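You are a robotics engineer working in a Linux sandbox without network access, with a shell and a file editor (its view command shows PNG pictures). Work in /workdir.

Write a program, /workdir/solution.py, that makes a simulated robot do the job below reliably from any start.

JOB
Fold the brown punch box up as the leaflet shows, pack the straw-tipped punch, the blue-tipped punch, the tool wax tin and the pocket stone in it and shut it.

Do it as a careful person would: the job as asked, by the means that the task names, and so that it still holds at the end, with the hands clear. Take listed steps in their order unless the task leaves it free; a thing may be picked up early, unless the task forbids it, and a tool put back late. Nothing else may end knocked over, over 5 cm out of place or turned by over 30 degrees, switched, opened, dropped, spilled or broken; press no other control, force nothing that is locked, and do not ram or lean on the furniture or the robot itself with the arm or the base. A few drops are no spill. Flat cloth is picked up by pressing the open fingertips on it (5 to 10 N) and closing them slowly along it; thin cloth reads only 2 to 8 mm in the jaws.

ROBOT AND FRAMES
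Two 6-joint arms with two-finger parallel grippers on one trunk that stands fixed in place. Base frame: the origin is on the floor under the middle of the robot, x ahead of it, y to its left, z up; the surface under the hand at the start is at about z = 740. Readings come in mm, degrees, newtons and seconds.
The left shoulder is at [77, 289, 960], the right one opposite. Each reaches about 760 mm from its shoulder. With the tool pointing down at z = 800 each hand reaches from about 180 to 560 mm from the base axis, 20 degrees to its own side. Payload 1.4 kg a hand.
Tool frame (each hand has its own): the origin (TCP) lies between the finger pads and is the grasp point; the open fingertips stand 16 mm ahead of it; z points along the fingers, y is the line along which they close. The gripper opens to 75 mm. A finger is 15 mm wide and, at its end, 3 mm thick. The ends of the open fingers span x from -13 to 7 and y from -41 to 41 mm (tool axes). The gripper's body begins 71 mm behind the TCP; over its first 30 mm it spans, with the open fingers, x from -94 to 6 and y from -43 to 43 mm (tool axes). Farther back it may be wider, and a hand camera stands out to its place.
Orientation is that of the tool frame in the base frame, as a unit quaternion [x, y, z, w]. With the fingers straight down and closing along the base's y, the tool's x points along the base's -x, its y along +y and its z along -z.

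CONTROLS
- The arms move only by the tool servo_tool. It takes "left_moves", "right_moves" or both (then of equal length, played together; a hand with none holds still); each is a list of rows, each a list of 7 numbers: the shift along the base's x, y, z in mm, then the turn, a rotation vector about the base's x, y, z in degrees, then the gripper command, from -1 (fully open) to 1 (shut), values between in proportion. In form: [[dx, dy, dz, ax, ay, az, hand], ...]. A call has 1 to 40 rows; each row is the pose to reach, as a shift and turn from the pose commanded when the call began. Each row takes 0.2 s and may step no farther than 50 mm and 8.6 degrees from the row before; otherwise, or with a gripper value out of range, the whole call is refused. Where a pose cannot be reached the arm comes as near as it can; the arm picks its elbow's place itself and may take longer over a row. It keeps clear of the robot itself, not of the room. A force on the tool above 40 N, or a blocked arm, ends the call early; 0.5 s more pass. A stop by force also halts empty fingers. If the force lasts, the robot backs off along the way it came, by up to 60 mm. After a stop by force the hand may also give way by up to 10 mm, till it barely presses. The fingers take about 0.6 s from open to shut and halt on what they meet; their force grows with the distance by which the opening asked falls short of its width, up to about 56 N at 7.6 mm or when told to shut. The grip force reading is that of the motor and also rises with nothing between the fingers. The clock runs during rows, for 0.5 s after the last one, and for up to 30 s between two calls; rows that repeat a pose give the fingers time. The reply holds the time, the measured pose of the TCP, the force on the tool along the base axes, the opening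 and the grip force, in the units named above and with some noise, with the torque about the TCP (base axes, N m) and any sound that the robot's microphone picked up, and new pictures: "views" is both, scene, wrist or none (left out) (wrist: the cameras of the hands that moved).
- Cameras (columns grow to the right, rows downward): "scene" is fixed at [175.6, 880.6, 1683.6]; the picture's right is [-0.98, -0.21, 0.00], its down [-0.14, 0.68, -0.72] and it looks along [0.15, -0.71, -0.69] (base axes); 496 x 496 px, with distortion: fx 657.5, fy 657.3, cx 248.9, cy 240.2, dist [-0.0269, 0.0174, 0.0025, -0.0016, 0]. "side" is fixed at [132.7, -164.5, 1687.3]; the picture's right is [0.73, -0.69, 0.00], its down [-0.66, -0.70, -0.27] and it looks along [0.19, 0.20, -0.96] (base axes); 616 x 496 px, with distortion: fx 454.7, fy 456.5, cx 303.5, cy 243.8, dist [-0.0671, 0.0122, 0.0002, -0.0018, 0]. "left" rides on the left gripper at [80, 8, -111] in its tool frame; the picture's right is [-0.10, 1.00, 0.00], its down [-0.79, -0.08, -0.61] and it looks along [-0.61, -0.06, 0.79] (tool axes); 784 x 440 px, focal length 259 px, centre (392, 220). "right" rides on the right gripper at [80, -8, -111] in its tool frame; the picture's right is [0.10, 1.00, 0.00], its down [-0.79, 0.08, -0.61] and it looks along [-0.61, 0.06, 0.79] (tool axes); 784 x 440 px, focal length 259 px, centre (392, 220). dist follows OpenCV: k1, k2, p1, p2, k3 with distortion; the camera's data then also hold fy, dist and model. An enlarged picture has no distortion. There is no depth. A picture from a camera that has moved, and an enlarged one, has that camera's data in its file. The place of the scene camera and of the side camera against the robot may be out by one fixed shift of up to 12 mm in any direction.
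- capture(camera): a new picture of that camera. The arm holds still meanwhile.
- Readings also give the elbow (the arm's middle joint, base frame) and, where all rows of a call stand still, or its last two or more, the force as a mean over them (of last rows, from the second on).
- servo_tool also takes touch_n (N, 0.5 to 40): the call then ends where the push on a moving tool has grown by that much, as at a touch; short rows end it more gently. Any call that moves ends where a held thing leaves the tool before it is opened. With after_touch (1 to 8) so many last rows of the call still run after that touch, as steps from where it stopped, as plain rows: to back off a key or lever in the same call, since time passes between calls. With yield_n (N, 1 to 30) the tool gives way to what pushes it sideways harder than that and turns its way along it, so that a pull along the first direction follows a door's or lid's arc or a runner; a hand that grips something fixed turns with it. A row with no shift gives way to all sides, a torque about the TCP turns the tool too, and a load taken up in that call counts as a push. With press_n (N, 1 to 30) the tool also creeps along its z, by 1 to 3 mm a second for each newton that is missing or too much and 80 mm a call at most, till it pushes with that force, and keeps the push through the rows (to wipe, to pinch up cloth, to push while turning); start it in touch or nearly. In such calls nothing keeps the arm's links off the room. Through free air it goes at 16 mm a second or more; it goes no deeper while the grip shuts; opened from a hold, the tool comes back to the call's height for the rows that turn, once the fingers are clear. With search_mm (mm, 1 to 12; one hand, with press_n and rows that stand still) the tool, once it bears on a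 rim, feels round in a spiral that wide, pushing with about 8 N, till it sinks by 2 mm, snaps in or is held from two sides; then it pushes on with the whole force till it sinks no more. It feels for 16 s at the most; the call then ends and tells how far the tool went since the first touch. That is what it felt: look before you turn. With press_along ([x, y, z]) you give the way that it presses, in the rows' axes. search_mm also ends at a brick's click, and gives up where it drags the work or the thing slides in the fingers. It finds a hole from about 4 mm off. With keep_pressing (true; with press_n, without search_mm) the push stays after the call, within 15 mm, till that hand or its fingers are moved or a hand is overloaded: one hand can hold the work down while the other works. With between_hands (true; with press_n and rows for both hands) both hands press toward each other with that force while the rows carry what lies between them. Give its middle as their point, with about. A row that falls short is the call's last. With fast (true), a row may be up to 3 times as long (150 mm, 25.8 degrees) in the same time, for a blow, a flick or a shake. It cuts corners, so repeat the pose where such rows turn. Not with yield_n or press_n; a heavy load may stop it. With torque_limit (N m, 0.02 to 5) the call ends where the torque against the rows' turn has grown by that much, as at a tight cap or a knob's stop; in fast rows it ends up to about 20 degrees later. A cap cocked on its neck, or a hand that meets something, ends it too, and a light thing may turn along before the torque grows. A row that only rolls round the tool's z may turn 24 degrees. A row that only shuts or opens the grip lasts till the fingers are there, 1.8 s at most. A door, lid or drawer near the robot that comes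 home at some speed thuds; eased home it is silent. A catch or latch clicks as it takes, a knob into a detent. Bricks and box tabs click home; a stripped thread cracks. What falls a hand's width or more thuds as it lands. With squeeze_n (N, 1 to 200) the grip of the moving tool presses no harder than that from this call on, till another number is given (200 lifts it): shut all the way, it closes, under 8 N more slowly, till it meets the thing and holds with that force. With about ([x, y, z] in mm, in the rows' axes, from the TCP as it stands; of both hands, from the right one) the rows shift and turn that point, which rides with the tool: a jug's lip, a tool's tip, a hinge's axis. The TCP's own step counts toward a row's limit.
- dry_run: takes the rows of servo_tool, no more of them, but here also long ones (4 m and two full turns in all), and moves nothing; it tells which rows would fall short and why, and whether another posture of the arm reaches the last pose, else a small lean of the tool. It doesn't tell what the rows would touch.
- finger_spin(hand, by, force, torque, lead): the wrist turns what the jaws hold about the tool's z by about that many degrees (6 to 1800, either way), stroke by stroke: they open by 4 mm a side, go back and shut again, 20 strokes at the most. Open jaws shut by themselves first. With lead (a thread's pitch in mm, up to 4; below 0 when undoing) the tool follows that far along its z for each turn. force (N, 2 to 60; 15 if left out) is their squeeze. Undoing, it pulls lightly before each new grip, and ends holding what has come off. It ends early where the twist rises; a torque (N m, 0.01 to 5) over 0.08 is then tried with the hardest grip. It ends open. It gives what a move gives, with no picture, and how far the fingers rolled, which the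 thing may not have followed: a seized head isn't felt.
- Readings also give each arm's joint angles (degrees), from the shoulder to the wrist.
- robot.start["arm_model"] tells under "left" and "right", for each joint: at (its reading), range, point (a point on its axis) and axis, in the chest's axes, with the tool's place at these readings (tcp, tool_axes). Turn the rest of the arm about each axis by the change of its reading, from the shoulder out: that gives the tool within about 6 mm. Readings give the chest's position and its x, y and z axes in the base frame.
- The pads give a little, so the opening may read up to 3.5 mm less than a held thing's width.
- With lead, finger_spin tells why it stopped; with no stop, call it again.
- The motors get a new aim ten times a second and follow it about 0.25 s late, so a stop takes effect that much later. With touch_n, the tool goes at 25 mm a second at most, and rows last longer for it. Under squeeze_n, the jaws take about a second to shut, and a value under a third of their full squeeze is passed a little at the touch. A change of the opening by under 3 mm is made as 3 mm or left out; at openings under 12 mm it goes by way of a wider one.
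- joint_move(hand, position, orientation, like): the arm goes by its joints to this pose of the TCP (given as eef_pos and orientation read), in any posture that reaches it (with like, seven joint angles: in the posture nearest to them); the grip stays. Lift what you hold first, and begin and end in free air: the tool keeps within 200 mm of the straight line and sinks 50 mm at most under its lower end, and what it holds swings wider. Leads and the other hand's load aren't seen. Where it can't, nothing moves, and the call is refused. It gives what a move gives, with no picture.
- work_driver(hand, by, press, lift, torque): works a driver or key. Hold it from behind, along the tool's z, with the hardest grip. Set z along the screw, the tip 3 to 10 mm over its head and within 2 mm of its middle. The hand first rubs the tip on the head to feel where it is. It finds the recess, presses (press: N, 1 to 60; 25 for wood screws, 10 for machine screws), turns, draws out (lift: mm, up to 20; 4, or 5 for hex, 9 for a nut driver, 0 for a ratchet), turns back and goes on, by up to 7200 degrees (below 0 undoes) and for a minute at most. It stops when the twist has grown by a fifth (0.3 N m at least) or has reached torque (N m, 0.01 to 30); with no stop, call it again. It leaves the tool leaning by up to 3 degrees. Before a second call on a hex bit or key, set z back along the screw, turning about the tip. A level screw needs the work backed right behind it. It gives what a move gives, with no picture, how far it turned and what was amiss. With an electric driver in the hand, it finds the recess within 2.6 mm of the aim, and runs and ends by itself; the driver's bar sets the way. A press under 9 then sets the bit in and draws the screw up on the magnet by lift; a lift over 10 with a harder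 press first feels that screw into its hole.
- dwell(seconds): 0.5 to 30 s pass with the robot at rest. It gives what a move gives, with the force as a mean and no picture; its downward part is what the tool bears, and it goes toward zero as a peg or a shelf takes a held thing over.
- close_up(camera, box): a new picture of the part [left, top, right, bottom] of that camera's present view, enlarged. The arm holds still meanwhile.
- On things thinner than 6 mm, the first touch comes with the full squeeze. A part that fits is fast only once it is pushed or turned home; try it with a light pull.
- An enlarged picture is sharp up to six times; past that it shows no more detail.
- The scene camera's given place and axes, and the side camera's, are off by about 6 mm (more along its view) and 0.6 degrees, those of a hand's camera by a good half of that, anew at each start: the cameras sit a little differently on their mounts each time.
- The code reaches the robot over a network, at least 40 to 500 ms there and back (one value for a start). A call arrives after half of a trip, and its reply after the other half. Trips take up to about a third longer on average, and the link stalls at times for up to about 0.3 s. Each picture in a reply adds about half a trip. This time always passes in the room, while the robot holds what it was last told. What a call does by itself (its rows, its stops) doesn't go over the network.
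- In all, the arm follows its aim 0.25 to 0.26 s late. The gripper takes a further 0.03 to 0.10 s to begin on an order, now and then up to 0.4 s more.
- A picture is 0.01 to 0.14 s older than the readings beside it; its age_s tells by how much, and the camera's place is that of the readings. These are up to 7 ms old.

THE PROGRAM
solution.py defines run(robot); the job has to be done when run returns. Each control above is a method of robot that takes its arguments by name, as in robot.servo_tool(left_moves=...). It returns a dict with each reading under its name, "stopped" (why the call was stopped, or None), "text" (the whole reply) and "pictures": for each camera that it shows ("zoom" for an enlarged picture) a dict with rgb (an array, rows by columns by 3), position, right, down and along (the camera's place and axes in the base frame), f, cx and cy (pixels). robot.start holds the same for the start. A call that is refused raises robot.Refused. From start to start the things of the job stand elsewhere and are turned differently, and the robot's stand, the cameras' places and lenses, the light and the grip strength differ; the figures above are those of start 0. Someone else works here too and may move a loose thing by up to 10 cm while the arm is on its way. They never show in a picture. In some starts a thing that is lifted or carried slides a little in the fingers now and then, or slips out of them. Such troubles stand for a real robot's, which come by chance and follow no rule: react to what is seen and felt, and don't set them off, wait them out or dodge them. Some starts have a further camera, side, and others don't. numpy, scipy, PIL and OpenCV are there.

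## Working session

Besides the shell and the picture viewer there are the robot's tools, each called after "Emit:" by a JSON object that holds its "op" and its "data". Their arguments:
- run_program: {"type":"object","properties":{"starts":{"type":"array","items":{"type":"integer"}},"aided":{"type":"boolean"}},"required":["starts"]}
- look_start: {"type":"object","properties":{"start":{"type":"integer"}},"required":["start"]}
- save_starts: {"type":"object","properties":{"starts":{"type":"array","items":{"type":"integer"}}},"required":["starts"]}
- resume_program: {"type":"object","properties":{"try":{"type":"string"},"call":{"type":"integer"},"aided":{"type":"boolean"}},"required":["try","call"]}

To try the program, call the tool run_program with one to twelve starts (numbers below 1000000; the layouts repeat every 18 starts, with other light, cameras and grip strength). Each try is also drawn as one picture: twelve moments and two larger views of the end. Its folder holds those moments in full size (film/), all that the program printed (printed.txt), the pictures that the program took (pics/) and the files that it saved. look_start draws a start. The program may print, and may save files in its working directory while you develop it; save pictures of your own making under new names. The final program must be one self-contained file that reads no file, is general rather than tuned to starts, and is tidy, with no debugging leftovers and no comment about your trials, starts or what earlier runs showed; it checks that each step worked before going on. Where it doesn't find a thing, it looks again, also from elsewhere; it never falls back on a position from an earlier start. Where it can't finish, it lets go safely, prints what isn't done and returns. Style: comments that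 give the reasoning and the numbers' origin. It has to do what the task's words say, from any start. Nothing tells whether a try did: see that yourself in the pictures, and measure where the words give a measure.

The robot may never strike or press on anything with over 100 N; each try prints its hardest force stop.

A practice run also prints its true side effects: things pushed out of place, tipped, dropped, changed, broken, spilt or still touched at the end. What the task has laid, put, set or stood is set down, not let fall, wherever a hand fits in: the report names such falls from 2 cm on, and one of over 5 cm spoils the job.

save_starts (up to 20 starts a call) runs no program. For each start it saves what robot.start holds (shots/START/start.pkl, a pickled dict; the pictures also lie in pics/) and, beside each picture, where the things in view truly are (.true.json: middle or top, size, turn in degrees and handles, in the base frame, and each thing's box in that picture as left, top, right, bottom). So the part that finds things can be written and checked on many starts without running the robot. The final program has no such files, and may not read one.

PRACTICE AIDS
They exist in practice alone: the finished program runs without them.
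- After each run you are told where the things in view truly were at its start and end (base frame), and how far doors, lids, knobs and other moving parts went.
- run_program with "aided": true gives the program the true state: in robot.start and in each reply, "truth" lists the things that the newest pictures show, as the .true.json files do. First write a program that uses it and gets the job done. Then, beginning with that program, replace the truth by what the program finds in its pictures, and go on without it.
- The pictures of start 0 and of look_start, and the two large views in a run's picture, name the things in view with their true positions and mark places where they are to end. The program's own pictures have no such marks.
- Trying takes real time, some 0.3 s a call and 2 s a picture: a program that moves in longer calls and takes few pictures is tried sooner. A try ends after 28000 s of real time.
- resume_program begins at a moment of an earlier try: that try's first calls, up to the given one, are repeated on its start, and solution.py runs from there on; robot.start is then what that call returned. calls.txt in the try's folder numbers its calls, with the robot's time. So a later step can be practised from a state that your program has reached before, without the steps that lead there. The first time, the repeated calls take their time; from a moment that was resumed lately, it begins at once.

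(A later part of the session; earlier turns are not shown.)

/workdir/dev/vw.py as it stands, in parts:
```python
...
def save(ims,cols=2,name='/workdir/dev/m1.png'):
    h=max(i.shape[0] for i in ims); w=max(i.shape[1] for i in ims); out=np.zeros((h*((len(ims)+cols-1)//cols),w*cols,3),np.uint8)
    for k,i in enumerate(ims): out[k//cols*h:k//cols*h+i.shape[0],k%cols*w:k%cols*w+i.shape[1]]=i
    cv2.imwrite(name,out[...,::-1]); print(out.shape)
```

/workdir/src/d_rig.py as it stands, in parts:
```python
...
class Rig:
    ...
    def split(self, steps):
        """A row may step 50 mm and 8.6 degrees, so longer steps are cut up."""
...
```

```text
truly, at the start (base frame, mm): brown punch box middle [408.0, -72.0, 741.0], turned -94.0 degrees; straw-tipped punch middle [448.0, 144.0, 749.0], turned -144.0 degrees; brown punch box inside top [409.0, -72.0, 743.0], turned -94.0 degrees; blue-tipped punch middle [622.0, 100.0, 748.0], turned 5.0 degrees; tool wax tin middle [414.0, -290.0, 749.0], turned -63.0 degrees; pocket stone middle [538.0, -364.0, 748.0], turned 60.0 degrees; folded blue t-shirt middle [540.0, 508.0, 769.0], turned -89.0 degrees; brown punch box right front ear middle [312.0, -165.0, 741.0], turned to -0.0 degrees (shut 90.0, open 0.0); brown punch box right side middle [401.0, -171.0, 741.0], turned to -0.0 degrees (shut 90.0, open 0.0); folded blue t-shirt middle [536.0, 498.0, 749.0], turned -91.0 degrees; brown punch box front wall middle [321.0, -66.0, 741.0], turned to -0.0 degrees (shut 90.0, open 0.0); brown punch box wall top middle [295.0, -64.0, 741.0], turned to -0.0 degrees (shut 90.0, open 0.0); brown punch box right back ear middle [487.0, -176.0, 741.0], turned to 0.0 degrees (shut 90.0, open 0.0); brown punch box inner wall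 middle [270.0, -62.0, 741.0], turned to -0.0 degrees (shut 90.0, open 0.0); brown punch box back wall middle [494.0, -78.0, 741.0], turned to -0.0 degrees (shut 90.0, open 0.0); brown punch box right lid wing middle [572.0, -172.0, 741.0], turned to 0.0 degrees (shut 90.0, open 0.0)
truly, at the end (base frame, mm): brown punch box middle [389.0, -48.0, 741.0], turned -1.0 degrees; straw-tipped punch middle [387.0, -1.0, 752.0], turned -179.0 degrees; brown punch box inside top [389.0, -46.0, 743.0], turned -1.0 degrees; blue-tipped punch middle [389.0, -27.0, 751.0], turned 170.0 degrees; tool wax tin middle [350.0, -65.0, 752.0], turned -4.0 degrees; pocket stone middle [411.0, -77.0, 751.0], turned 179.0 degrees; brown punch box wall top middle [388.0, -109.0, 787.0], turned to 81.8 degrees (shut 90.0, open 0.0); brown punch box front wall middle [388.0, -112.0, 764.0], turned to 89.4 degrees (shut 90.0, open 0.0); brown punch box inner wall middle [388.0, -105.0, 765.0], turned to 97.2 degrees (shut 90.0, open 0.0); brown punch box lid flap middle [388.0, -100.0, 762.0], turned to 83.7 degrees (shut 90.0, open 0.0); brown punch box right front ear middle [436.0, -110.0, 764.0], turned to 89.6 degrees (shut 90.0, open 0.0); brown punch box left front ear middle [340.0, -108.0, 764.0], turned to 89.6 degrees (shut 90.0, open 0.0); brown punch box back wall middle [390.0, 17.0, 764.0], turned to 87.4 degrees (shut 90.0, open 0.0); brown punch box lid middle [389.0, -41.0, 783.0], turned to 95.8 degrees (shut 90.0, open 0.0); brown punch box left back ear middle [339.0, 14.0, 764.0], turned to 89.4 degrees (shut 90.0, open 0.0); brown punch box right back ear middle [441.0, 12.0, 764.0], turned to 89.4 degrees (shut 90.0, open 0.0)
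truly, parts that move: brown punch box right front ear turns from 90 (shut) to 0 (open) degrees: -0 at the start, -71.5 to 146.3 on the way, 89.6 at the end; brown punch box right side turns from 90 (shut) to 0 (open) degrees: -0 at the start, -0 to 158.6 on the way, 90.1 at the end; brown punch box front wall turns from 90 (shut) to 0 (open) degrees: -0 at the start, -0 to 90.6 on the way, 89.4 at the end; brown punch box wall top turns from 90 (shut) to 0 (open) degrees: -0 at the start, -0 to 98.4 on the way, 81.8 at the end; brown punch box right back ear turns from 90 (shut) to 0 (open) degrees: 0 at the start, -71.4 to 159.7 on the way, 89.4 at the end; brown punch box inner wall turns from 90 (shut) to 0 (open) degrees: -0 at the start, -0 to 110.3 on the way, 97.2 at the end; brown punch box back wall turns from 90 (shut) to 0 (open) degrees: -0 at the start, -1 to 90.8 on the way, 87.4 at the end; brown punch box right lid wing turns from 90 (shut) to 0 (open) degrees: 0 at the start, -0.8 to 159.1 on the way, 87.8 at the end
The box is folded, packed and shut.

start 93: the program ran to its end; ended at 1170 s after 608 calls; force stops 0; side effects: none; picture: runs/125_start93/film.png
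truly, at the start (base frame, mm): brown punch box middle [367.0, 12.0, 741.0], turned -94.0 degrees; straw-tipped punch middle [419.0, 197.0, 749.0], turned -135.0 degrees; brown punch box inside top [368.0, 12.0, 743.0], turned -94.0 degrees; blue-tipped punch middle [286.0, 191.0, 748.0], turned 124.0 degrees; tool wax tin middle [283.0, -168.0, 749.0], turned 2.0 degrees; pocket stone middle [380.0, -162.0, 748.0], turned -86.0 degrees; brown punch box right front ear middle [270.0, -80.0, 741.0], turned to -0.0 degrees (shut 90.0, open 0.0); brown punch box right side middle [359.0, -87.0, 741.0], turned to -0.0 degrees (shut 90.0, open 0.0); brown punch box right back ear middle [445.0, -94.0, 741.0], turned to 0.0 degrees (shut 90.0, open 0.0); brown punch box front wall middle [280.0, 18.0, 741.0], turned to -0.0 degrees (shut 90.0, open 0.0); brown punch box wall top middle [254.0, 20.0, 741.0], turned to -0.0 degrees (shut 90.0, open 0.0); brown punch box inner wall middle [229.0, 22.0, 741.0], turned to 0.0 degrees (shut 90.0, open 0.0); brown punch box left front ear middle [285.0, 117.0, 741.0], turned to -0.0 degrees (shut 90.0, open 0.0); brown punch box left side middle [374.0, 111.0, 741.0], turned to -0.0 degrees (shut 90.0, open 0.0); brown punch box back wall middle [453.0, 5.0, 741.0], turned to -0.0 degrees (shut 90.0, open 0.0); brown punch box right lid wing middle [530.0, -90.0, 741.0], turned to 0.0 degrees (shut 90.0, open 0.0)
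truly, at the end (base frame, mm): brown punch box middle [392.0, -52.0, 741.0], turned -1.0 degrees; straw-tipped punch middle [393.0, -6.0, 752.0], turned -1.0 degrees; brown punch box inside top [392.0, -50.0, 743.0], turned -1.0 degrees; blue-tipped punch middle [390.0, -30.0, 751.0], turned 173.0 degrees; tool wax tin middle [354.0, -75.0, 752.0], turned 61.0 degrees; pocket stone middle [417.0, -83.0, 751.0], turned -1.0 degrees; brown punch box wall top middle [391.0, -113.0, 787.0], turned to 83.6 degrees (shut 90.0, open 0.0); brown punch box front wall middle [391.0, -116.0, 764.0], turned to 89.4 degrees (shut 90.0, open 0.0); brown punch box inner wall middle [391.0, -109.0, 765.0], turned to 95.4 degrees (shut 90.0, open 0.0); brown punch box lid flap middle [391.0, -104.0, 762.0], turned to 83.8 degrees (shut 90.0, open 0.0); brown punch box right front ear middle [439.0, -114.0, 764.0], turned to 89.6 degrees (shut 90.0, open 0.0); brown punch box left front ear middle [343.0, -112.0, 764.0], turned to 89.6 degrees (shut 90.0, open 0.0); brown punch box back wall middle [393.0, 13.0, 764.0], turned to 87.4 degrees (shut 90.0, open 0.0); brown punch box lid middle [392.0, -45.0, 783.0], turned to 95.8 degrees (shut 90.0, open 0.0); brown punch box left back ear middle [343.0, 10.0, 764.0], turned to 89.4 degrees (shut 90.0, open 0.0); brown punch box right back ear middle [444.0, 8.0, 764.0], turned to 89.4 degrees (shut 90.0, open 0.0)
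truly, parts that move: brown punch box right front ear turns from 90 (shut) to 0 (open) degrees: -0 at the start, -58.6 to 145.3 on the way, 89.6 at the end; brown punch box right side turns from 90 (shut) to 0 (open) degrees: -0 at the start, -0 to 154.8 on the way, 90.5 at the end; brown punch box right back ear turns from 90 (shut) to 0 (open) degrees: 0 at the start, -58.5 to 172 on the way, 89.4 at the end; brown punch box front wall turns from 90 (shut) to 0 (open) degrees: -0 at the start, -0 to 90.7 on the way, 89.4 at the end; brown punch box wall top turns from 90 (shut) to 0 (open) degrees: -0 at the start, -0 to 98.3 on the way, 83.6 at the end; brown punch box inner wall turns from 90 (shut) to 0 (open) degrees: 0 at the start, 0 to 110.9 on the way, 95.4 at the end; brown punch box left front ear turns from 90 (shut) to 0 (open) degrees: -0 at the start, -71.9 to 142.8 on the way, 89.6 at the end; brown punch box left side turns from 90 (shut) to 0 (open) degrees: -0 at the start, -0 to 158.8 on the way, 90.5 at the end
The box is folded, packed and shut.

start 94: the program ran to its end; ended at 1252 s after 592 calls; force stops 0; side effects: none; picture: runs/125_start94/film.png
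truly, at the start (base frame, mm): brown punch box middle [325.0, -29.0, 741.0], turned -80.0 degrees; straw-tipped punch middle [389.0, 232.0, 749.0], turned 106.0 degrees; brown punch box inside top [327.0, -28.0, 743.0], turned -80.0 degrees; blue-tipped punch middle [245.0, 157.0, 748.0], turned -164.0 degrees; tool wax tin middle [327.0, -215.0, 749.0], turned -27.0 degrees; pocket stone middle [427.0, -262.0, 748.0], turned -49.0 degrees; brown punch box right side middle [342.0, -126.0, 741.0], turned to -0.0 degrees (shut 90.0, open 0.0); brown punch box left side middle [308.0, 69.0, 741.0], turned to -0.0 degrees (shut 90.0, open 0.0); brown punch box right back ear middle [427.0, -111.0, 741.0], turned to 0.0 degrees (shut 90.0, open 0.0); brown punch box left back ear middle [393.0, 84.0, 741.0], turned to 0.0 degrees (shut 90.0, open 0.0); brown punch box right front ear middle [254.0, -141.0, 741.0], turned to -0.0 degrees (shut 90.0, open 0.0); brown punch box left front ear middle [220.0, 54.0, 741.0], turned to -0.0 degrees (shut 90.0, open 0.0); brown punch box back wall middle [411.0, -14.0, 741.0], turned to -0.0 degrees (shut 90.0, open 0.0); brown punch box right lid wing middle [509.0, -87.0, 741.0], turned to 0.0 degrees (shut 90.0, open 0.0); brown punch box front wall middle [239.0, -43.0, 741.0], turned to -0.0 degrees (shut 90.0, open 0.0); brown punch box left lid wing middle [478.0, 88.0, 741.0], turned to 0.0 degrees (shut 90.0, open 0.0)
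truly, at the end (base frame, mm): brown punch box middle [389.0, -55.0, 741.0], turned -2.0 degrees; straw-tipped punch middle [388.0, -7.0, 752.0], turned 177.0 degrees; brown punch box inside top [389.0, -53.0, 743.0], turned -2.0 degrees; blue-tipped punch middle [391.0, -35.0, 751.0], turned 170.0 degrees; tool wax tin middle [349.0, -78.0, 752.0], turned 32.0 degrees; pocket stone middle [414.0, -84.0, 751.0], turned -2.0 degrees; brown punch box wall top middle [387.0, -116.0, 787.0], turned to 83.1 degrees (shut 90.0, open 0.0); brown punch box front wall middle [387.0, -119.0, 764.0], turned to 89.4 degrees (shut 90.0, open 0.0); brown punch box inner wall middle [387.0, -112.0, 765.0], turned to 95.9 degrees (shut 90.0, open 0.0); brown punch box lid flap middle [387.0, -108.0, 762.0], turned to 83.7 degrees (shut 90.0, open 0.0); brown punch box right front ear middle [435.0, -118.0, 764.0], turned to 89.6 degrees (shut 90.0, open 0.0); brown punch box left front ear middle [339.0, -114.0, 764.0], turned to 89.6 degrees (shut 90.0, open 0.0); brown punch box back wall middle [391.0, 10.0, 764.0], turned to 87.4 degrees (shut 90.0, open 0.0); brown punch box lid middle [389.0, -48.0, 783.0], turned to 95.8 degrees (shut 90.0, open 0.0); brown punch box left back ear middle [340.0, 8.0, 764.0], turned to 89.4 degrees (shut 90.0, open 0.0); brown punch box right back ear middle [442.0, 4.0, 764.0], turned to 89.4 degrees (shut 90.0, open 0.0)
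truly, parts that move: brown punch box right side turns from 90 (shut) to 0 (open) degrees: -0 at the start, -0 to 158.6 on the way, 89.9 at the end; brown punch box left side turns from 90 (shut) to 0 (open) degrees: -0 at the start, -0 to 159.6 on the way, 89.9 at the end; brown punch box right back ear turns from 90 (shut) to 0 (open) degrees: 0 at the start, -71.4 to 154.5 on the way, 89.4 at the end; brown punch box left back ear turns from 90 (shut) to 0 (open) degrees: 0 at the start, -74.5 to 169 on the way, 89.4 at the end; brown punch box right front ear turns from 90 (shut) to 0 (open) degrees: -0 at the start, -71.4 to 145.9 on the way, 89.6 at the end; brown punch box left front ear turns from 90 (shut) to 0 (open) degrees: -0 at the start, -74.6 to 147.6 on the way, 89.6 at the end; brown punch box back wall turns from 90 (shut) to 0 (open) degrees: -0 at the start, -0.9 to 91 on the way, 87.4 at the end; brown punch box right lid wing turns from 90 (shut) to 0 (open) degrees: 0 at the start, -0.4 to 159.1 on the way, 88.7 at the end
The box is folded, packed and shut.

start 95: the program ran to its end; ended at 1275 s after 622 calls; force stops 0; side effects: none; picture: runs/125_start95/film.png
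truly, at the start (base frame, mm): brown punch box middle [508.0, -148.0, 741.0], turned 55.0 degrees; straw-tipped punch middle [411.0, 84.0, 749.0], turned 12.0 degrees; brown punch box inside top [506.0, -147.0, 743.0], turned 55.0 degrees; blue-tipped punch middle [547.0, 95.0, 748.0], turned -145.0 degrees; tool wax tin middle [525.0, -419.0, 749.0], turned 170.0 degrees; pocket stone middle [440.0, -368.0, 748.0], turned 64.0 degrees; brown punch box left back ear middle [381.0, -180.0, 741.0], turned to 0.0 degrees (shut 90.0, open 0.0); brown punch box left lid wing middle [317.0, -123.0, 741.0], turned to 0.0 degrees (shut 90.0, open 0.0); brown punch box left side middle [451.0, -230.0, 741.0], turned to -0.0 degrees (shut 90.0, open 0.0); folded blue t-shirt middle [540.0, 458.0, 769.0], turned -89.0 degrees; brown punch box back wall middle [437.0, -99.0, 741.0], turned to -0.0 degrees (shut 90.0, open 0.0); brown punch box lid middle [370.0, -52.0, 741.0], turned to -0.0 degrees (shut 90.0, open 0.0); folded blue t-shirt middle [536.0, 448.0, 749.0], turned -91.0 degrees; brown punch box left front ear middle [525.0, -280.0, 741.0], turned to -0.0 degrees (shut 90.0, open 0.0); brown punch box lid flap middle [306.0, -8.0, 741.0], turned to 0.0 degrees (shut 90.0, open 0.0); brown punch box front wall middle [579.0, -198.0, 741.0], turned to -0.0 degrees (shut 90.0, open 0.0)
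truly, at the end (base frame, mm): brown punch box middle [392.0, -52.0, 741.0], turned -2.0 degrees; straw-tipped punch middle [395.0, -2.0, 752.0], turned 0.0 degrees; brown punch box inside top [392.0, -50.0, 743.0], turned -2.0 degrees; blue-tipped punch middle [397.0, -30.0, 751.0], turned -15.0 degrees; tool wax tin middle [350.0, -68.0, 752.0], turned -131.0 degrees; pocket stone middle [416.0, -81.0, 751.0], turned -2.0 degrees; brown punch box wall top middle [390.0, -113.0, 787.0], turned to 82.9 degrees (shut 90.0, open 0.0); brown punch box front wall middle [390.0, -116.0, 764.0], turned to 89.4 degrees (shut 90.0, open 0.0); brown punch box inner wall middle [390.0, -109.0, 765.0], turned to 96.1 degrees (shut 90.0, open 0.0); brown punch box lid flap middle [390.0, -104.0, 762.0], turned to 83.7 degrees (shut 90.0, open 0.0); brown punch box right front ear middle [438.0, -114.0, 764.0], turned to 89.6 degrees (shut 90.0, open 0.0); brown punch box left front ear middle [342.0, -111.0, 764.0], turned to 89.6 degrees (shut 90.0, open 0.0); brown punch box back wall middle [395.0, 13.0, 764.0], turned to 87.4 degrees (shut 90.0, open 0.0); brown punch box lid middle [393.0, -45.0, 783.0], turned to 95.8 degrees (shut 90.0, open 0.0); brown punch box left back ear middle [344.0, 11.0, 764.0], turned to 89.4 degrees (shut 90.0, open 0.0); brown punch box right back ear middle [446.0, 7.0, 764.0], turned to 89.4 degrees (shut 90.0, open 0.0)
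truly, parts that move: brown punch box left back ear turns from 90 (shut) to 0 (open) degrees: 0 at the start, -71.2 to 168.5 on the way, 89.4 at the end; brown punch box left lid wing turns from 90 (shut) to 0 (open) degrees: 0 at the start, -0.2 to 158.2 on the way, 87.7 at the end; brown punch box left side turns from 90 (shut) to 0 (open) degrees: -0 at the start, -0.1 to 158.5 on the way, 90 at the end; brown punch box back wall turns from 90 (shut) to 0 (open) degrees: -0 at the start, -0.4 to 90.9 on the way, 87.4 at the end; brown punch box lid turns from 90 (shut) to 0 (open) degrees: -0 at the start, -0.1 to 95.8 on the way, 95.8 at the end; brown punch box left front ear turns from 90 (shut) to 0 (open) degrees: -0 at the start, -71.2 to 148.5 on the way, 89.6 at the end; brown punch box lid flap turns from 90 (shut) to 0 (open) degrees: 0 at the start, -16.1 to 123.7 on the way, 83.7 at the end; brown punch box front wall turns from 90 (shut) to 0 (open) degrees: -0 at the start, -0 to 90.6 on the way, 89.4 at the end
The box is folded, packed and shut.
```

```bash
cd /workdir && python3 - <<'E'
from PIL import Image, ImageDraw
import glob
def hand(s): return sorted([f for f in glob.glob(f'runs/125_start{s}/pics/*.png') if f.endswith(('_left.png','_right.png'))])
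W,H=330,250
sheet=Image.new('RGB',(6*W,4*H))
for i,s in enumerate(range(84,96)):
    fs=hand(s)
    a=Image.open(fs[-6]).convert('RGB').crop((400,0,730,250))
    b=Image.open(fs[-1]).convert('RGB').crop((400,0,730,250))
    for k,(im,f) in enumerate(((a,fs[-6]),(b,fs[-1]))):
        ImageDraw.Draw(im).text((3,3),f"{s} {f.split('/')[-1]}",fill=(255,255,0))
        sheet.paste(im,((i%6)*W,((i//6)*2+k)*H))
sheet.save('dev/check_125.png')
E
ls runs/125_start91/pics | tr '\n' ' ' | tail -c 1500; echo; grep -c . runs/125_start91/calls.txt
```

```text
_right.png 446_right.json 446_right.png 452_left.json 452_left.png 466_left.json 466_left.png 467_right.json 467_right.png 470_right.json 470_right.png 478_left.json 478_left.png 493_left.json 493_left.png 494_right.json 494_right.png 498_right.json 498_right.png 506_left.json 506_left.png 522_left.json 522_left.png 523_right.json 523_right.png 528_right.json 528_right.png 537_left.json 537_left.png 538_right.json 538_right.png 546_right.json 546_right.png 558_left.json 558_left.png 559_right.json 559_right.png 564_right.json 564_right.png 573_left.json 573_left.png 574_right.json 574_right.png 577_left.json 577_left.png 580_left.json 580_left.png 589_left.json 589_left.png 595_left.json 595_left.png 599_left.json 599_left.png 600_right.json 600_right.png 606_left.json 606_left.png 610_left.json 610_left.png 618_left.json 618_left.png 624_left.json 624_left.png 628_left.json 628_left.png 629_right.json 629_right.png 632_right.json 632_right.png 635_right.json 635_right.png 641_right.json 641_right.png 647_right.json 647_right.png 651_left.json 651_left.png 652_right.json 652_right.png 657_right.json 657_right.png 659_right.json 659_right.png 666_right.json 666_right.png 672_right.json 672_right.png 675_left.json 675_left.png 676_right.json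 676_right.png 680_right.json 680_right.png 689_left.json 689_left.png 690_right.json 690_right.png 694_right.json 694_right.png 716_left.json 716_left.png 717_right.json 717_right.png 719_left.json 719_left.png 720_right.json 720_right.png 
661
```

View /workdir/dev/check_125.png

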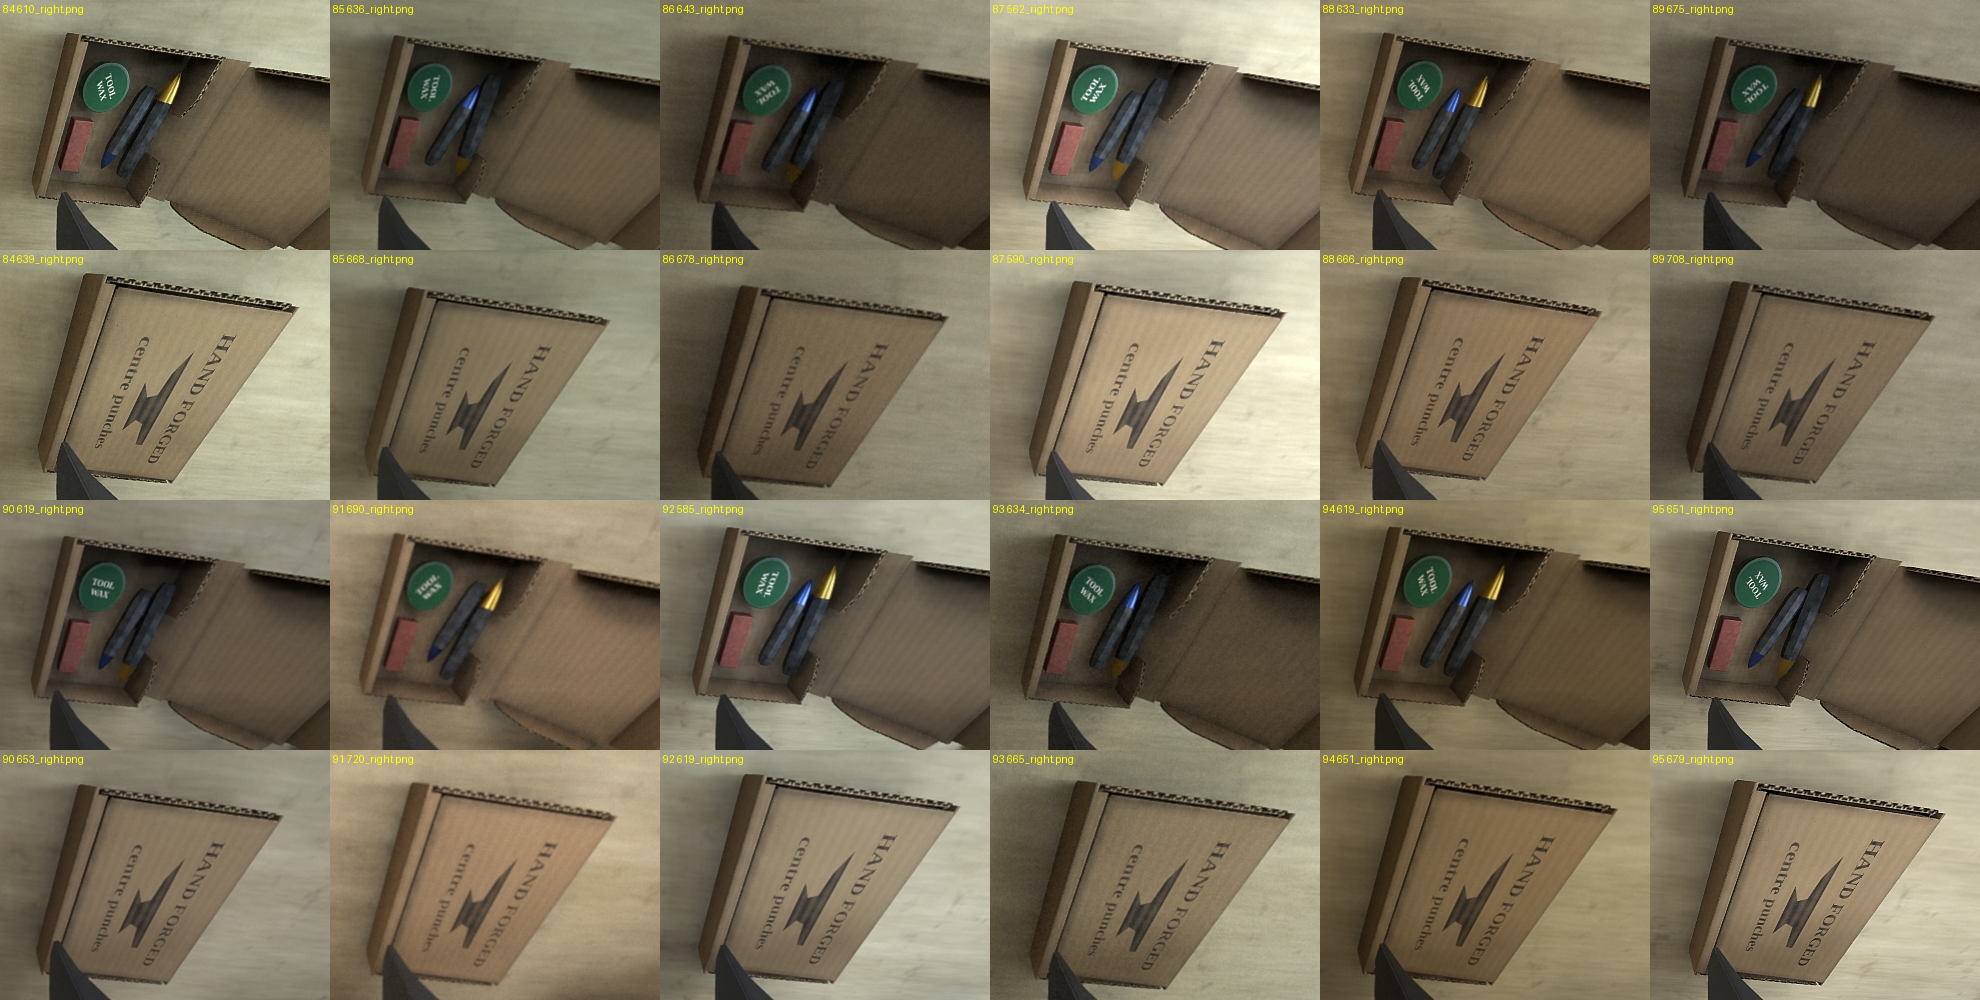

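```bash
cd /workdir && python3 - <<'E'
import glob,re,json
caps=[l.split()[0] for l in open('runs/125_start91/calls.txt') if 'capture' in l or 'close_up' in l]
pics=sorted(f.split('/')[-1] for f in glob.glob('runs/125_start91/pics/*.png'))
for p,c in list(zip(pics[::-1],caps[::-1]))[::-1]:
    if 440<int(p[:3])<566: print(p,c,end=' | ')
E
printf 'def run(robot):\n    pass\n' > solution.py
```

```text
443_left.png 393 | 444_right.png 394 | 446_right.png 396 | 452_left.png 402 | 466_left.png 415 | 467_right.png 416 | 470_right.png 419 | 478_left.png 426 | 493_left.png 441 | 494_right.png 442 | 498_right.png 445 | 506_left.png 453 | 522_left.png 468 | 523_right.png 469 | 528_right.png 474 | 537_left.png 483 | 538_right.png 484 | 546_right.png 492 | 558_left.png 503 | 559_right.png 504 | 564_right.png 509 | 
```

Emit:
{"op": "resume_program", "data": {"try": "125_start91", "call": 484}}

```text
start 91: the program ran to its end; ended at 1032 s after 0 calls; force stops 0; side effects: none; picture: runs/126_start91/film.png
truly, at the start (base frame, mm): brown punch box middle [443.0, -48.0, 741.0], turned 121.0 degrees; straw-tipped punch middle [244.0, 222.0, 749.0], turned -102.0 degrees; brown punch box inside top [441.0, -49.0, 743.0], turned 121.0 degrees; blue-tipped punch middle [465.0, 229.0, 748.0], turned -28.0 degrees; tool wax tin middle [358.0, -374.0, 749.0], turned 83.0 degrees; pocket stone middle [450.0, -241.0, 748.0], turned -89.0 degrees; brown punch box right side middle [392.0, 37.0, 741.0], turned to -0.0 degrees (shut 90.0, open 0.0); brown punch box right back ear middle [318.0, -7.0, 741.0], turned to 0.0 degrees (shut 90.0, open 0.0); brown punch box right front ear middle [469.0, 82.0, 741.0], turned to -0.0 degrees (shut 90.0, open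 0.0); brown punch box lid middle [298.0, -134.0, 741.0], turned to -0.0 degrees (shut 90.0, open 0.0); brown punch box lid flap middle [232.0, -174.0, 741.0], turned to 0.0 degrees (shut 90.0, open 0.0); brown punch box left lid wing middle [341.0, -212.0, 741.0], turned to 0.0 degrees (shut 90.0, open 0.0); brown punch box right lid wing middle [250.0, -60.0, 741.0], turned to 0.0 degrees (shut 90.0, open 0.0); brown punch box back wall middle [368.0, -93.0, 741.0], turned to -0.0 degrees (shut 90.0, open 0.0); brown punch box left back ear middle [419.0, -177.0, 741.0], turned to 0.0 degrees (shut 90.0, open 0.0); brown punch box front wall middle [517.0, -4.0, 741.0], turned to -0.0 degrees (shut 90.0, open 0.0)
truly, at the end (base frame, mm): brown punch box middle [409.0, -128.0, 741.0], turned 15.0 degrees; straw-tipped punch middle [345.0, 334.0, 749.0], turned -178.0 degrees; brown punch box inside top [409.0, -126.0, 743.0], turned 15.0 degrees; blue-tipped punch middle [525.0, 261.0, 748.0], turned -90.0 degrees; tool wax tin middle [336.0, -379.0, 749.0], turned 83.0 degrees; pocket stone middle [523.0, -267.0, 748.0], turned -92.0 degrees; brown punch box lid flap middle [360.0, 62.0, 865.0], turned to -4.8 degrees (shut 90.0, open 0.0); brown punch box right lid wing middle [446.0, 17.0, 825.0], turned to 89.7 degrees (shut 90.0, open 0.0); brown punch box lid middle [374.0, 9.0, 811.0], turned to 8.2 degrees (shut 90.0, open 0.0); brown punch box wall top middle [424.0, -187.0, 787.0], turned to 84.3 degrees (shut 90.0, open 0.0); brown punch box left front ear middle [378.0, -199.0, 764.0], turned to 89.6 degrees (shut 90.0, open 0.0); brown punch box front wall middle [425.0, -190.0, 764.0], turned to 89.4 degrees (shut 90.0, open 0.0); brown punch box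 inner wall middle [424.0, -183.0, 765.0], turned to 94.8 degrees (shut 90.0, open 0.0); brown punch box left lid wing middle [306.0, -19.0, 825.0], turned to 88.9 degrees (shut 90.0, open 0.0); brown punch box right front ear middle [471.0, -175.0, 764.0], turned to 89.6 degrees (shut 90.0, open 0.0); brown punch box left side middle [335.0, -147.0, 764.0], turned to 90.1 degrees (shut 90.0, open 0.0)
truly, parts that move: brown punch box right side turns from 90 (shut) to 0 (open) degrees: -0 at the start, -0.1 to 158.1 on the way, 89.5 at the end; brown punch box right back ear turns from 90 (shut) to 0 (open) degrees: 0 at the start, -69.6 to 162.9 on the way, 92.4 at the end; brown punch box right front ear turns from 90 (shut) to 0 (open) degrees: -0 at the start, -69.6 to 145.6 on the way, 89.6 at the end; brown punch box lid turns from 90 (shut) to 0 (open) degrees: -0 at the start, -0 to 24.8 on the way, 8.2 at the end; brown punch box lid flap turns from 90 (shut) to 0 (open) degrees: 0 at the start, -16.3 to 1.2 on the way, -4.8 at the end; brown punch box left lid wing turns from 90 (shut) to 0 (open) degrees: 0 at the start, 0 to 158.4 on the way, 88.9 at the end; brown punch box right lid wing turns from 90 (shut) to 0 (open) degrees: 0 at the start, -0.5 to 160.1 on the way, 89.7 at the end; brown punch box back wall turns from 90 (shut) to 0 (open) degrees: -0 at the start, -0.6 to 91 on the way, 37.6 at the end
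```

```bash
cd /workdir && cp dev/cand_125.py solution.py && cmp solution.py dev/cand_125.py && echo restored
```

```text
restored
```

Emit:
{"op": "run_program", "data": {"starts": [780020,96,97,98,99,100,101,230004,450011,670033,810016,950027]}}

```text
start 780020: the program ran to its end; ended at 1212 s after 667 calls; force stops 0; side effects: none; picture: runs/127_start780020/film.png
truly, at the start (base frame, mm): brown punch box middle [432.0, 108.0, 741.0], turned 109.0 degrees; straw-tipped punch middle [285.0, 329.0, 749.0], turned 34.0 degrees; brown punch box inside top [430.0, 108.0, 743.0], turned 109.0 degrees; blue-tipped punch middle [279.0, 236.0, 748.0], turned -18.0 degrees; tool wax tin middle [378.0, -185.0, 749.0], turned -155.0 degrees; pocket stone middle [458.0, -149.0, 748.0], turned -146.0 degrees; brown punch box left lid wing middle [300.0, -32.0, 741.0], turned to 0.0 degrees (shut 90.0, open 0.0); brown punch box lid middle [273.0, 52.0, 741.0], turned to -0.0 degrees (shut 90.0, open 0.0); brown punch box lid flap middle [201.0, 27.0, 741.0], turned to 0.0 degrees (shut 90.0, open 0.0); brown punch box right side middle [399.0, 202.0, 741.0], turned to -0.0 degrees (shut 90.0, open 0.0); brown punch box right back ear middle [318.0, 173.0, 741.0], turned to 0.0 degrees (shut 90.0, open 0.0); brown punch box left back ear middle [384.0, -14.0, 741.0], turned to 0.0 degrees (shut 90.0, open 0.0); brown punch box back wall middle [350.0, 80.0, 741.0], turned to -0.0 degrees (shut 90.0, open 0.0); brown punch box right front ear middle [483.0, 231.0, 741.0], turned to -0.0 degrees (shut 90.0, open 0.0); brown punch box right lid wing middle [241.0, 135.0, 741.0], turned to 0.0 degrees (shut 90.0, open 0.0); brown punch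 box left side middle [465.0, 15.0, 741.0], turned to -0.0 degrees (shut 90.0, open 0.0)
truly, at the end (base frame, mm): brown punch box middle [387.0, -46.0, 741.0], turned -1.0 degrees; straw-tipped punch middle [389.0, 1.0, 752.0], turned 1.0 degrees; brown punch box inside top [387.0, -45.0, 743.0], turned -1.0 degrees; blue-tipped punch middle [389.0, -26.0, 751.0], turned -9.0 degrees; tool wax tin middle [350.0, -63.0, 752.0], turned -90.0 degrees; pocket stone middle [412.0, -76.0, 751.0], turned -1.0 degrees; brown punch box wall top middle [386.0, -107.0, 787.0], turned to 83.4 degrees (shut 90.0, open 0.0); brown punch box front wall middle [386.0, -111.0, 764.0], turned to 89.4 degrees (shut 90.0, open 0.0); brown punch box inner wall middle [386.0, -103.0, 765.0], turned to 95.7 degrees (shut 90.0, open 0.0); brown punch box lid flap middle [386.0, -99.0, 762.0], turned to 83.7 degrees (shut 90.0, open 0.0); brown punch box right front ear middle [433.0, -108.0, 764.0], turned to 89.6 degrees (shut 90.0, open 0.0); brown punch box left front ear middle [338.0, -106.0, 764.0], turned to 89.6 degrees (shut 90.0, open 0.0); brown punch box back wall middle [388.0, 19.0, 764.0], turned to 87.4 degrees (shut 90.0, open 0.0); brown punch box lid middle [387.0, -39.0, 783.0], turned to 95.8 degrees (shut 90.0, open 0.0); brown punch box left back ear middle [337.0, 16.0, 764.0], turned to 89.4 degrees (shut 90.0, open 0.0); brown punch box right back ear middle [439.0, 14.0, 764.0], turned to 89.4 degrees (shut 90.0, open 0.0)
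truly, parts that move: brown punch box left lid wing turns from 90 (shut) to 0 (open) degrees: 0 at the start, -0.3 to 159.5 on the way, 87.8 at the end; brown punch box lid turns from 90 (shut) to 0 (open) degrees: -0 at the start, -0.2 to 95.8 on the way, 95.8 at the end; brown punch box lid flap turns from 90 (shut) to 0 (open) degrees: 0 at the start, -16 to 121.6 on the way, 83.7 at the end; brown punch box right side turns from 90 (shut) to 0 (open) degrees: -0 at the start, -0 to 158.5 on the way, 90.5 at the end; brown punch box right back ear turns from 90 (shut) to 0 (open) degrees: 0 at the start, -70.8 to 158.6 on the way, 89.4 at the end; brown punch box left back ear turns from 90 (shut) to 0 (open) degrees: 0 at the start, -72.6 to 165.5 on the way, 89.4 at the end; brown punch box back wall turns from 90 (shut) to 0 (open) degrees: -0 at the start, -0.4 to 91 on the way, 87.4 at the end; brown punch box right front ear turns from 90 (shut) to 0 (open) degrees: -0 at the start, -70.8 to 145.6 on the way, 89.6 at the end
The box is folded, packed and shut.

start 96: the program ran to its end; ended at 1195 s after 588 calls; force stops 0; side effects: none; picture: runs/127_start96/film.png
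truly, at the start (base frame, mm): brown punch box middle [346.0, 38.0, 741.0], turned -110.0 degrees; straw-tipped punch middle [456.0, 266.0, 749.0], turned -3.0 degrees; brown punch box inside top [348.0, 37.0, 743.0], turned -110.0 degrees; blue-tipped punch middle [220.0, 195.0, 748.0], turned 55.0 degrees; tool wax tin middle [482.0, -200.0, 749.0], turned -138.0 degrees; pocket stone middle [383.0, -141.0, 748.0], turned 155.0 degrees; brown punch box left front ear middle [296.0, 161.0, 741.0], turned to -0.0 degrees (shut 90.0, open 0.0); brown punch box left side middle [380.0, 131.0, 741.0], turned to -0.0 degrees (shut 90.0, open 0.0); brown punch box front wall middle [265.0, 67.0, 741.0], turned to -0.0 degrees (shut 90.0, open 0.0); brown punch box wall top middle [240.0, 76.0, 741.0], turned to -0.0 degrees (shut 90.0, open 0.0); brown punch box right side middle [313.0, -56.0, 741.0], turned to -0.0 degrees (shut 90.0, open 0.0); brown punch box inner wall middle [216.0, 84.0, 741.0], turned to 0.0 degrees (shut 90.0, open 0.0); brown punch box right back ear middle [394.0, -84.0, 741.0], turned to 0.0 degrees (shut 90.0, open 0.0); brown punch box right front ear middle [229.0, -25.0, 741.0], turned to -0.0 degrees (shut 90.0, open 0.0); brown punch box left back ear middle [461.0, 102.0, 741.0], turned to 0.0 degrees (shut 90.0, open 0.0); brown punch box back wall middle [428.0, 9.0, 741.0], turned to -0.0 degrees (shut 90.0, open 0.0)
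truly, at the end (base frame, mm): brown punch box middle [378.0, -49.0, 741.0], turned -2.0 degrees; brown punch box inside top [378.0, -48.0, 743.0], turned -2.0 degrees; blue-tipped punch middle [380.0, -29.0, 751.0], turned 176.0 degrees; brown punch box wall top middle [376.0, -110.0, 787.0], turned to 82.6 degrees (shut 90.0, open 0.0); brown punch box front wall middle [376.0, -114.0, 764.0], turned to 89.4 degrees (shut 90.0, open 0.0); brown punch box inner wall middle [376.0, -107.0, 765.0], turned to 96.5 degrees (shut 90.0, open 0.0); brown punch box lid flap middle [376.0, -102.0, 762.0], turned to 83.7 degrees (shut 90.0, open 0.0); brown punch box right front ear middle [424.0, -112.0, 764.0], turned to 89.6 degrees (shut 90.0, open 0.0); brown punch box left front ear middle [328.0, -109.0, 764.0], turned to 89.6 degrees (shut 90.0, open 0.0); brown punch box back wall middle [379.0, 16.0, 764.0], turned to 87.4 degrees (shut 90.0, open 0.0); brown punch box lid middle [378.0, -42.0, 783.0], turned to 95.8 degrees (shut 90.0, open 0.0); brown punch box left back ear middle [328.0, 13.0, 764.0], turned to 89.4 degrees (shut 90.0, open 0.0); brown punch box right side middle [454.0, -51.0, 764.0], turned to 89.9 degrees (shut 90.0, open 0.0); brown punch box left side middle [301.0, -47.0, 764.0], turned to 90.0 degrees (shut 90.0, open 0.0); brown punch box left lid wing middle [305.0, -42.0, 766.0], turned to 88.6 degrees (shut 90.0, open 0.0); box leaflet middle [737.0, 20.0, 873.0], turned -102.0 degrees
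truly, parts that move: brown punch box left front ear turns from 90 (shut) to 0 (open) degrees: -0 at the start, -75.6 to 144.5 on the way, 89.6 at the end; brown punch box left side turns from 90 (shut) to 0 (open) degrees: -0 at the start, -0 to 159.9 on the way, 90 at the end; brown punch box front wall turns from 90 (shut) to 0 (open) degrees: -0 at the start, -0 to 90.6 on the way, 89.4 at the end; brown punch box wall top turns from 90 (shut) to 0 (open) degrees: -0 at the start, -0 to 98.1 on the way, 82.6 at the end; brown punch box right side turns from 90 (shut) to 0 (open) degrees: -0 at the start, -0 to 158.9 on the way, 89.9 at the end; brown punch box inner wall turns from 90 (shut) to 0 (open) degrees: 0 at the start, 0 to 111 on the way, 96.5 at the end; brown punch box right back ear turns from 90 (shut) to 0 (open) degrees: 0 at the start, -72.3 to 165.5 on the way, 89.4 at the end; brown punch box right front ear turns from 90 (shut) to 0 (open) degrees: -0 at the start, -72.4 to 148.2 on the way, 89.6 at the end
The box is folded, packed and shut.

start 97: the program ran to its end; ended at 1037 s after 565 calls; force stops 0; side effects: none; picture: runs/127_start97/film.png
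truly, at the start (base frame, mm): brown punch box middle [479.0, 54.0, 741.0], turned -52.0 degrees; straw-tipped punch middle [531.0, 363.0, 749.0], turned -4.0 degrees; brown punch box inside top [480.0, 55.0, 743.0], turned -52.0 degrees; blue-tipped punch middle [424.0, 263.0, 748.0], turned 74.0 degrees; tool wax tin middle [476.0, -187.0, 749.0], turned 72.0 degrees; pocket stone middle [674.0, -196.0, 748.0], turned -16.0 degrees; brown punch box left front ear middle [348.0, 76.0, 741.0], turned to -0.0 degrees (shut 90.0, open 0.0); brown punch box left side middle [418.0, 132.0, 741.0], turned to -0.0 degrees (shut 90.0, open 0.0); brown punch box left back ear middle [486.0, 185.0, 741.0], turned to 0.0 degrees (shut 90.0, open 0.0); brown punch box front wall middle [411.0, 0.0, 741.0], turned to -0.0 degrees (shut 90.0, open 0.0); brown punch box wall top middle [390.0, -16.0, 741.0], turned to -0.0 degrees (shut 90.0, open 0.0); brown punch box inner wall middle [370.0, -32.0, 741.0], turned to 0.0 degrees (shut 90.0, open 0.0); brown punch box back wall middle [547.0, 107.0, 741.0], turned to -0.0 degrees (shut 90.0, open 0.0); brown punch box left lid wing middle [559.0, 229.0, 741.0], turned to 0.0 degrees (shut 90.0, open 0.0); brown punch box right front ear middle [470.0, -79.0, 741.0], turned to -0.0 degrees (shut 90.0, open 0.0); brown punch box right side middle [540.0, -25.0, 741.0], turned to -0.0 degrees (shut 90.0, open 0.0)
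truly, at the end (base frame, mm): brown punch box middle [392.0, -49.0, 741.0], turned -1.0 degrees; straw-tipped punch middle [394.0, -1.0, 752.0], turned -1.0 degrees; brown punch box inside top [392.0, -47.0, 743.0], turned -1.0 degrees; blue-tipped punch middle [391.0, -26.0, 751.0], turned -13.0 degrees; tool wax tin middle [354.0, -67.0, 752.0], turned 131.0 degrees; pocket stone middle [415.0, -77.0, 751.0], turned -1.0 degrees; brown punch box wall top middle [390.0, -110.0, 787.0], turned to 83.2 degrees (shut 90.0, open 0.0); brown punch box front wall middle [390.0, -113.0, 764.0], turned to 89.4 degrees (shut 90.0, open 0.0); brown punch box inner wall middle [390.0, -106.0, 765.0], turned to 95.8 degrees (shut 90.0, open 0.0); brown punch box lid flap middle [391.0, -101.0, 762.0], turned to 84.1 degrees (shut 90.0, open 0.0); brown punch box right front ear middle [438.0, -111.0, 764.0], turned to 89.6 degrees (shut 90.0, open 0.0); brown punch box left front ear middle [343.0, -109.0, 764.0], turned to 89.6 degrees (shut 90.0, open 0.0); brown punch box back wall middle [393.0, 16.0, 764.0], turned to 87.4 degrees (shut 90.0, open 0.0); brown punch box lid middle [392.0, -42.0, 783.0], turned to 95.5 degrees (shut 90.0, open 0.0); brown punch box left back ear middle [342.0, 13.0, 764.0], turned to 89.4 degrees (shut 90.0, open 0.0); brown punch box right back ear middle [444.0, 11.0, 764.0], turned to 89.4 degrees (shut 90.0, open 0.0)
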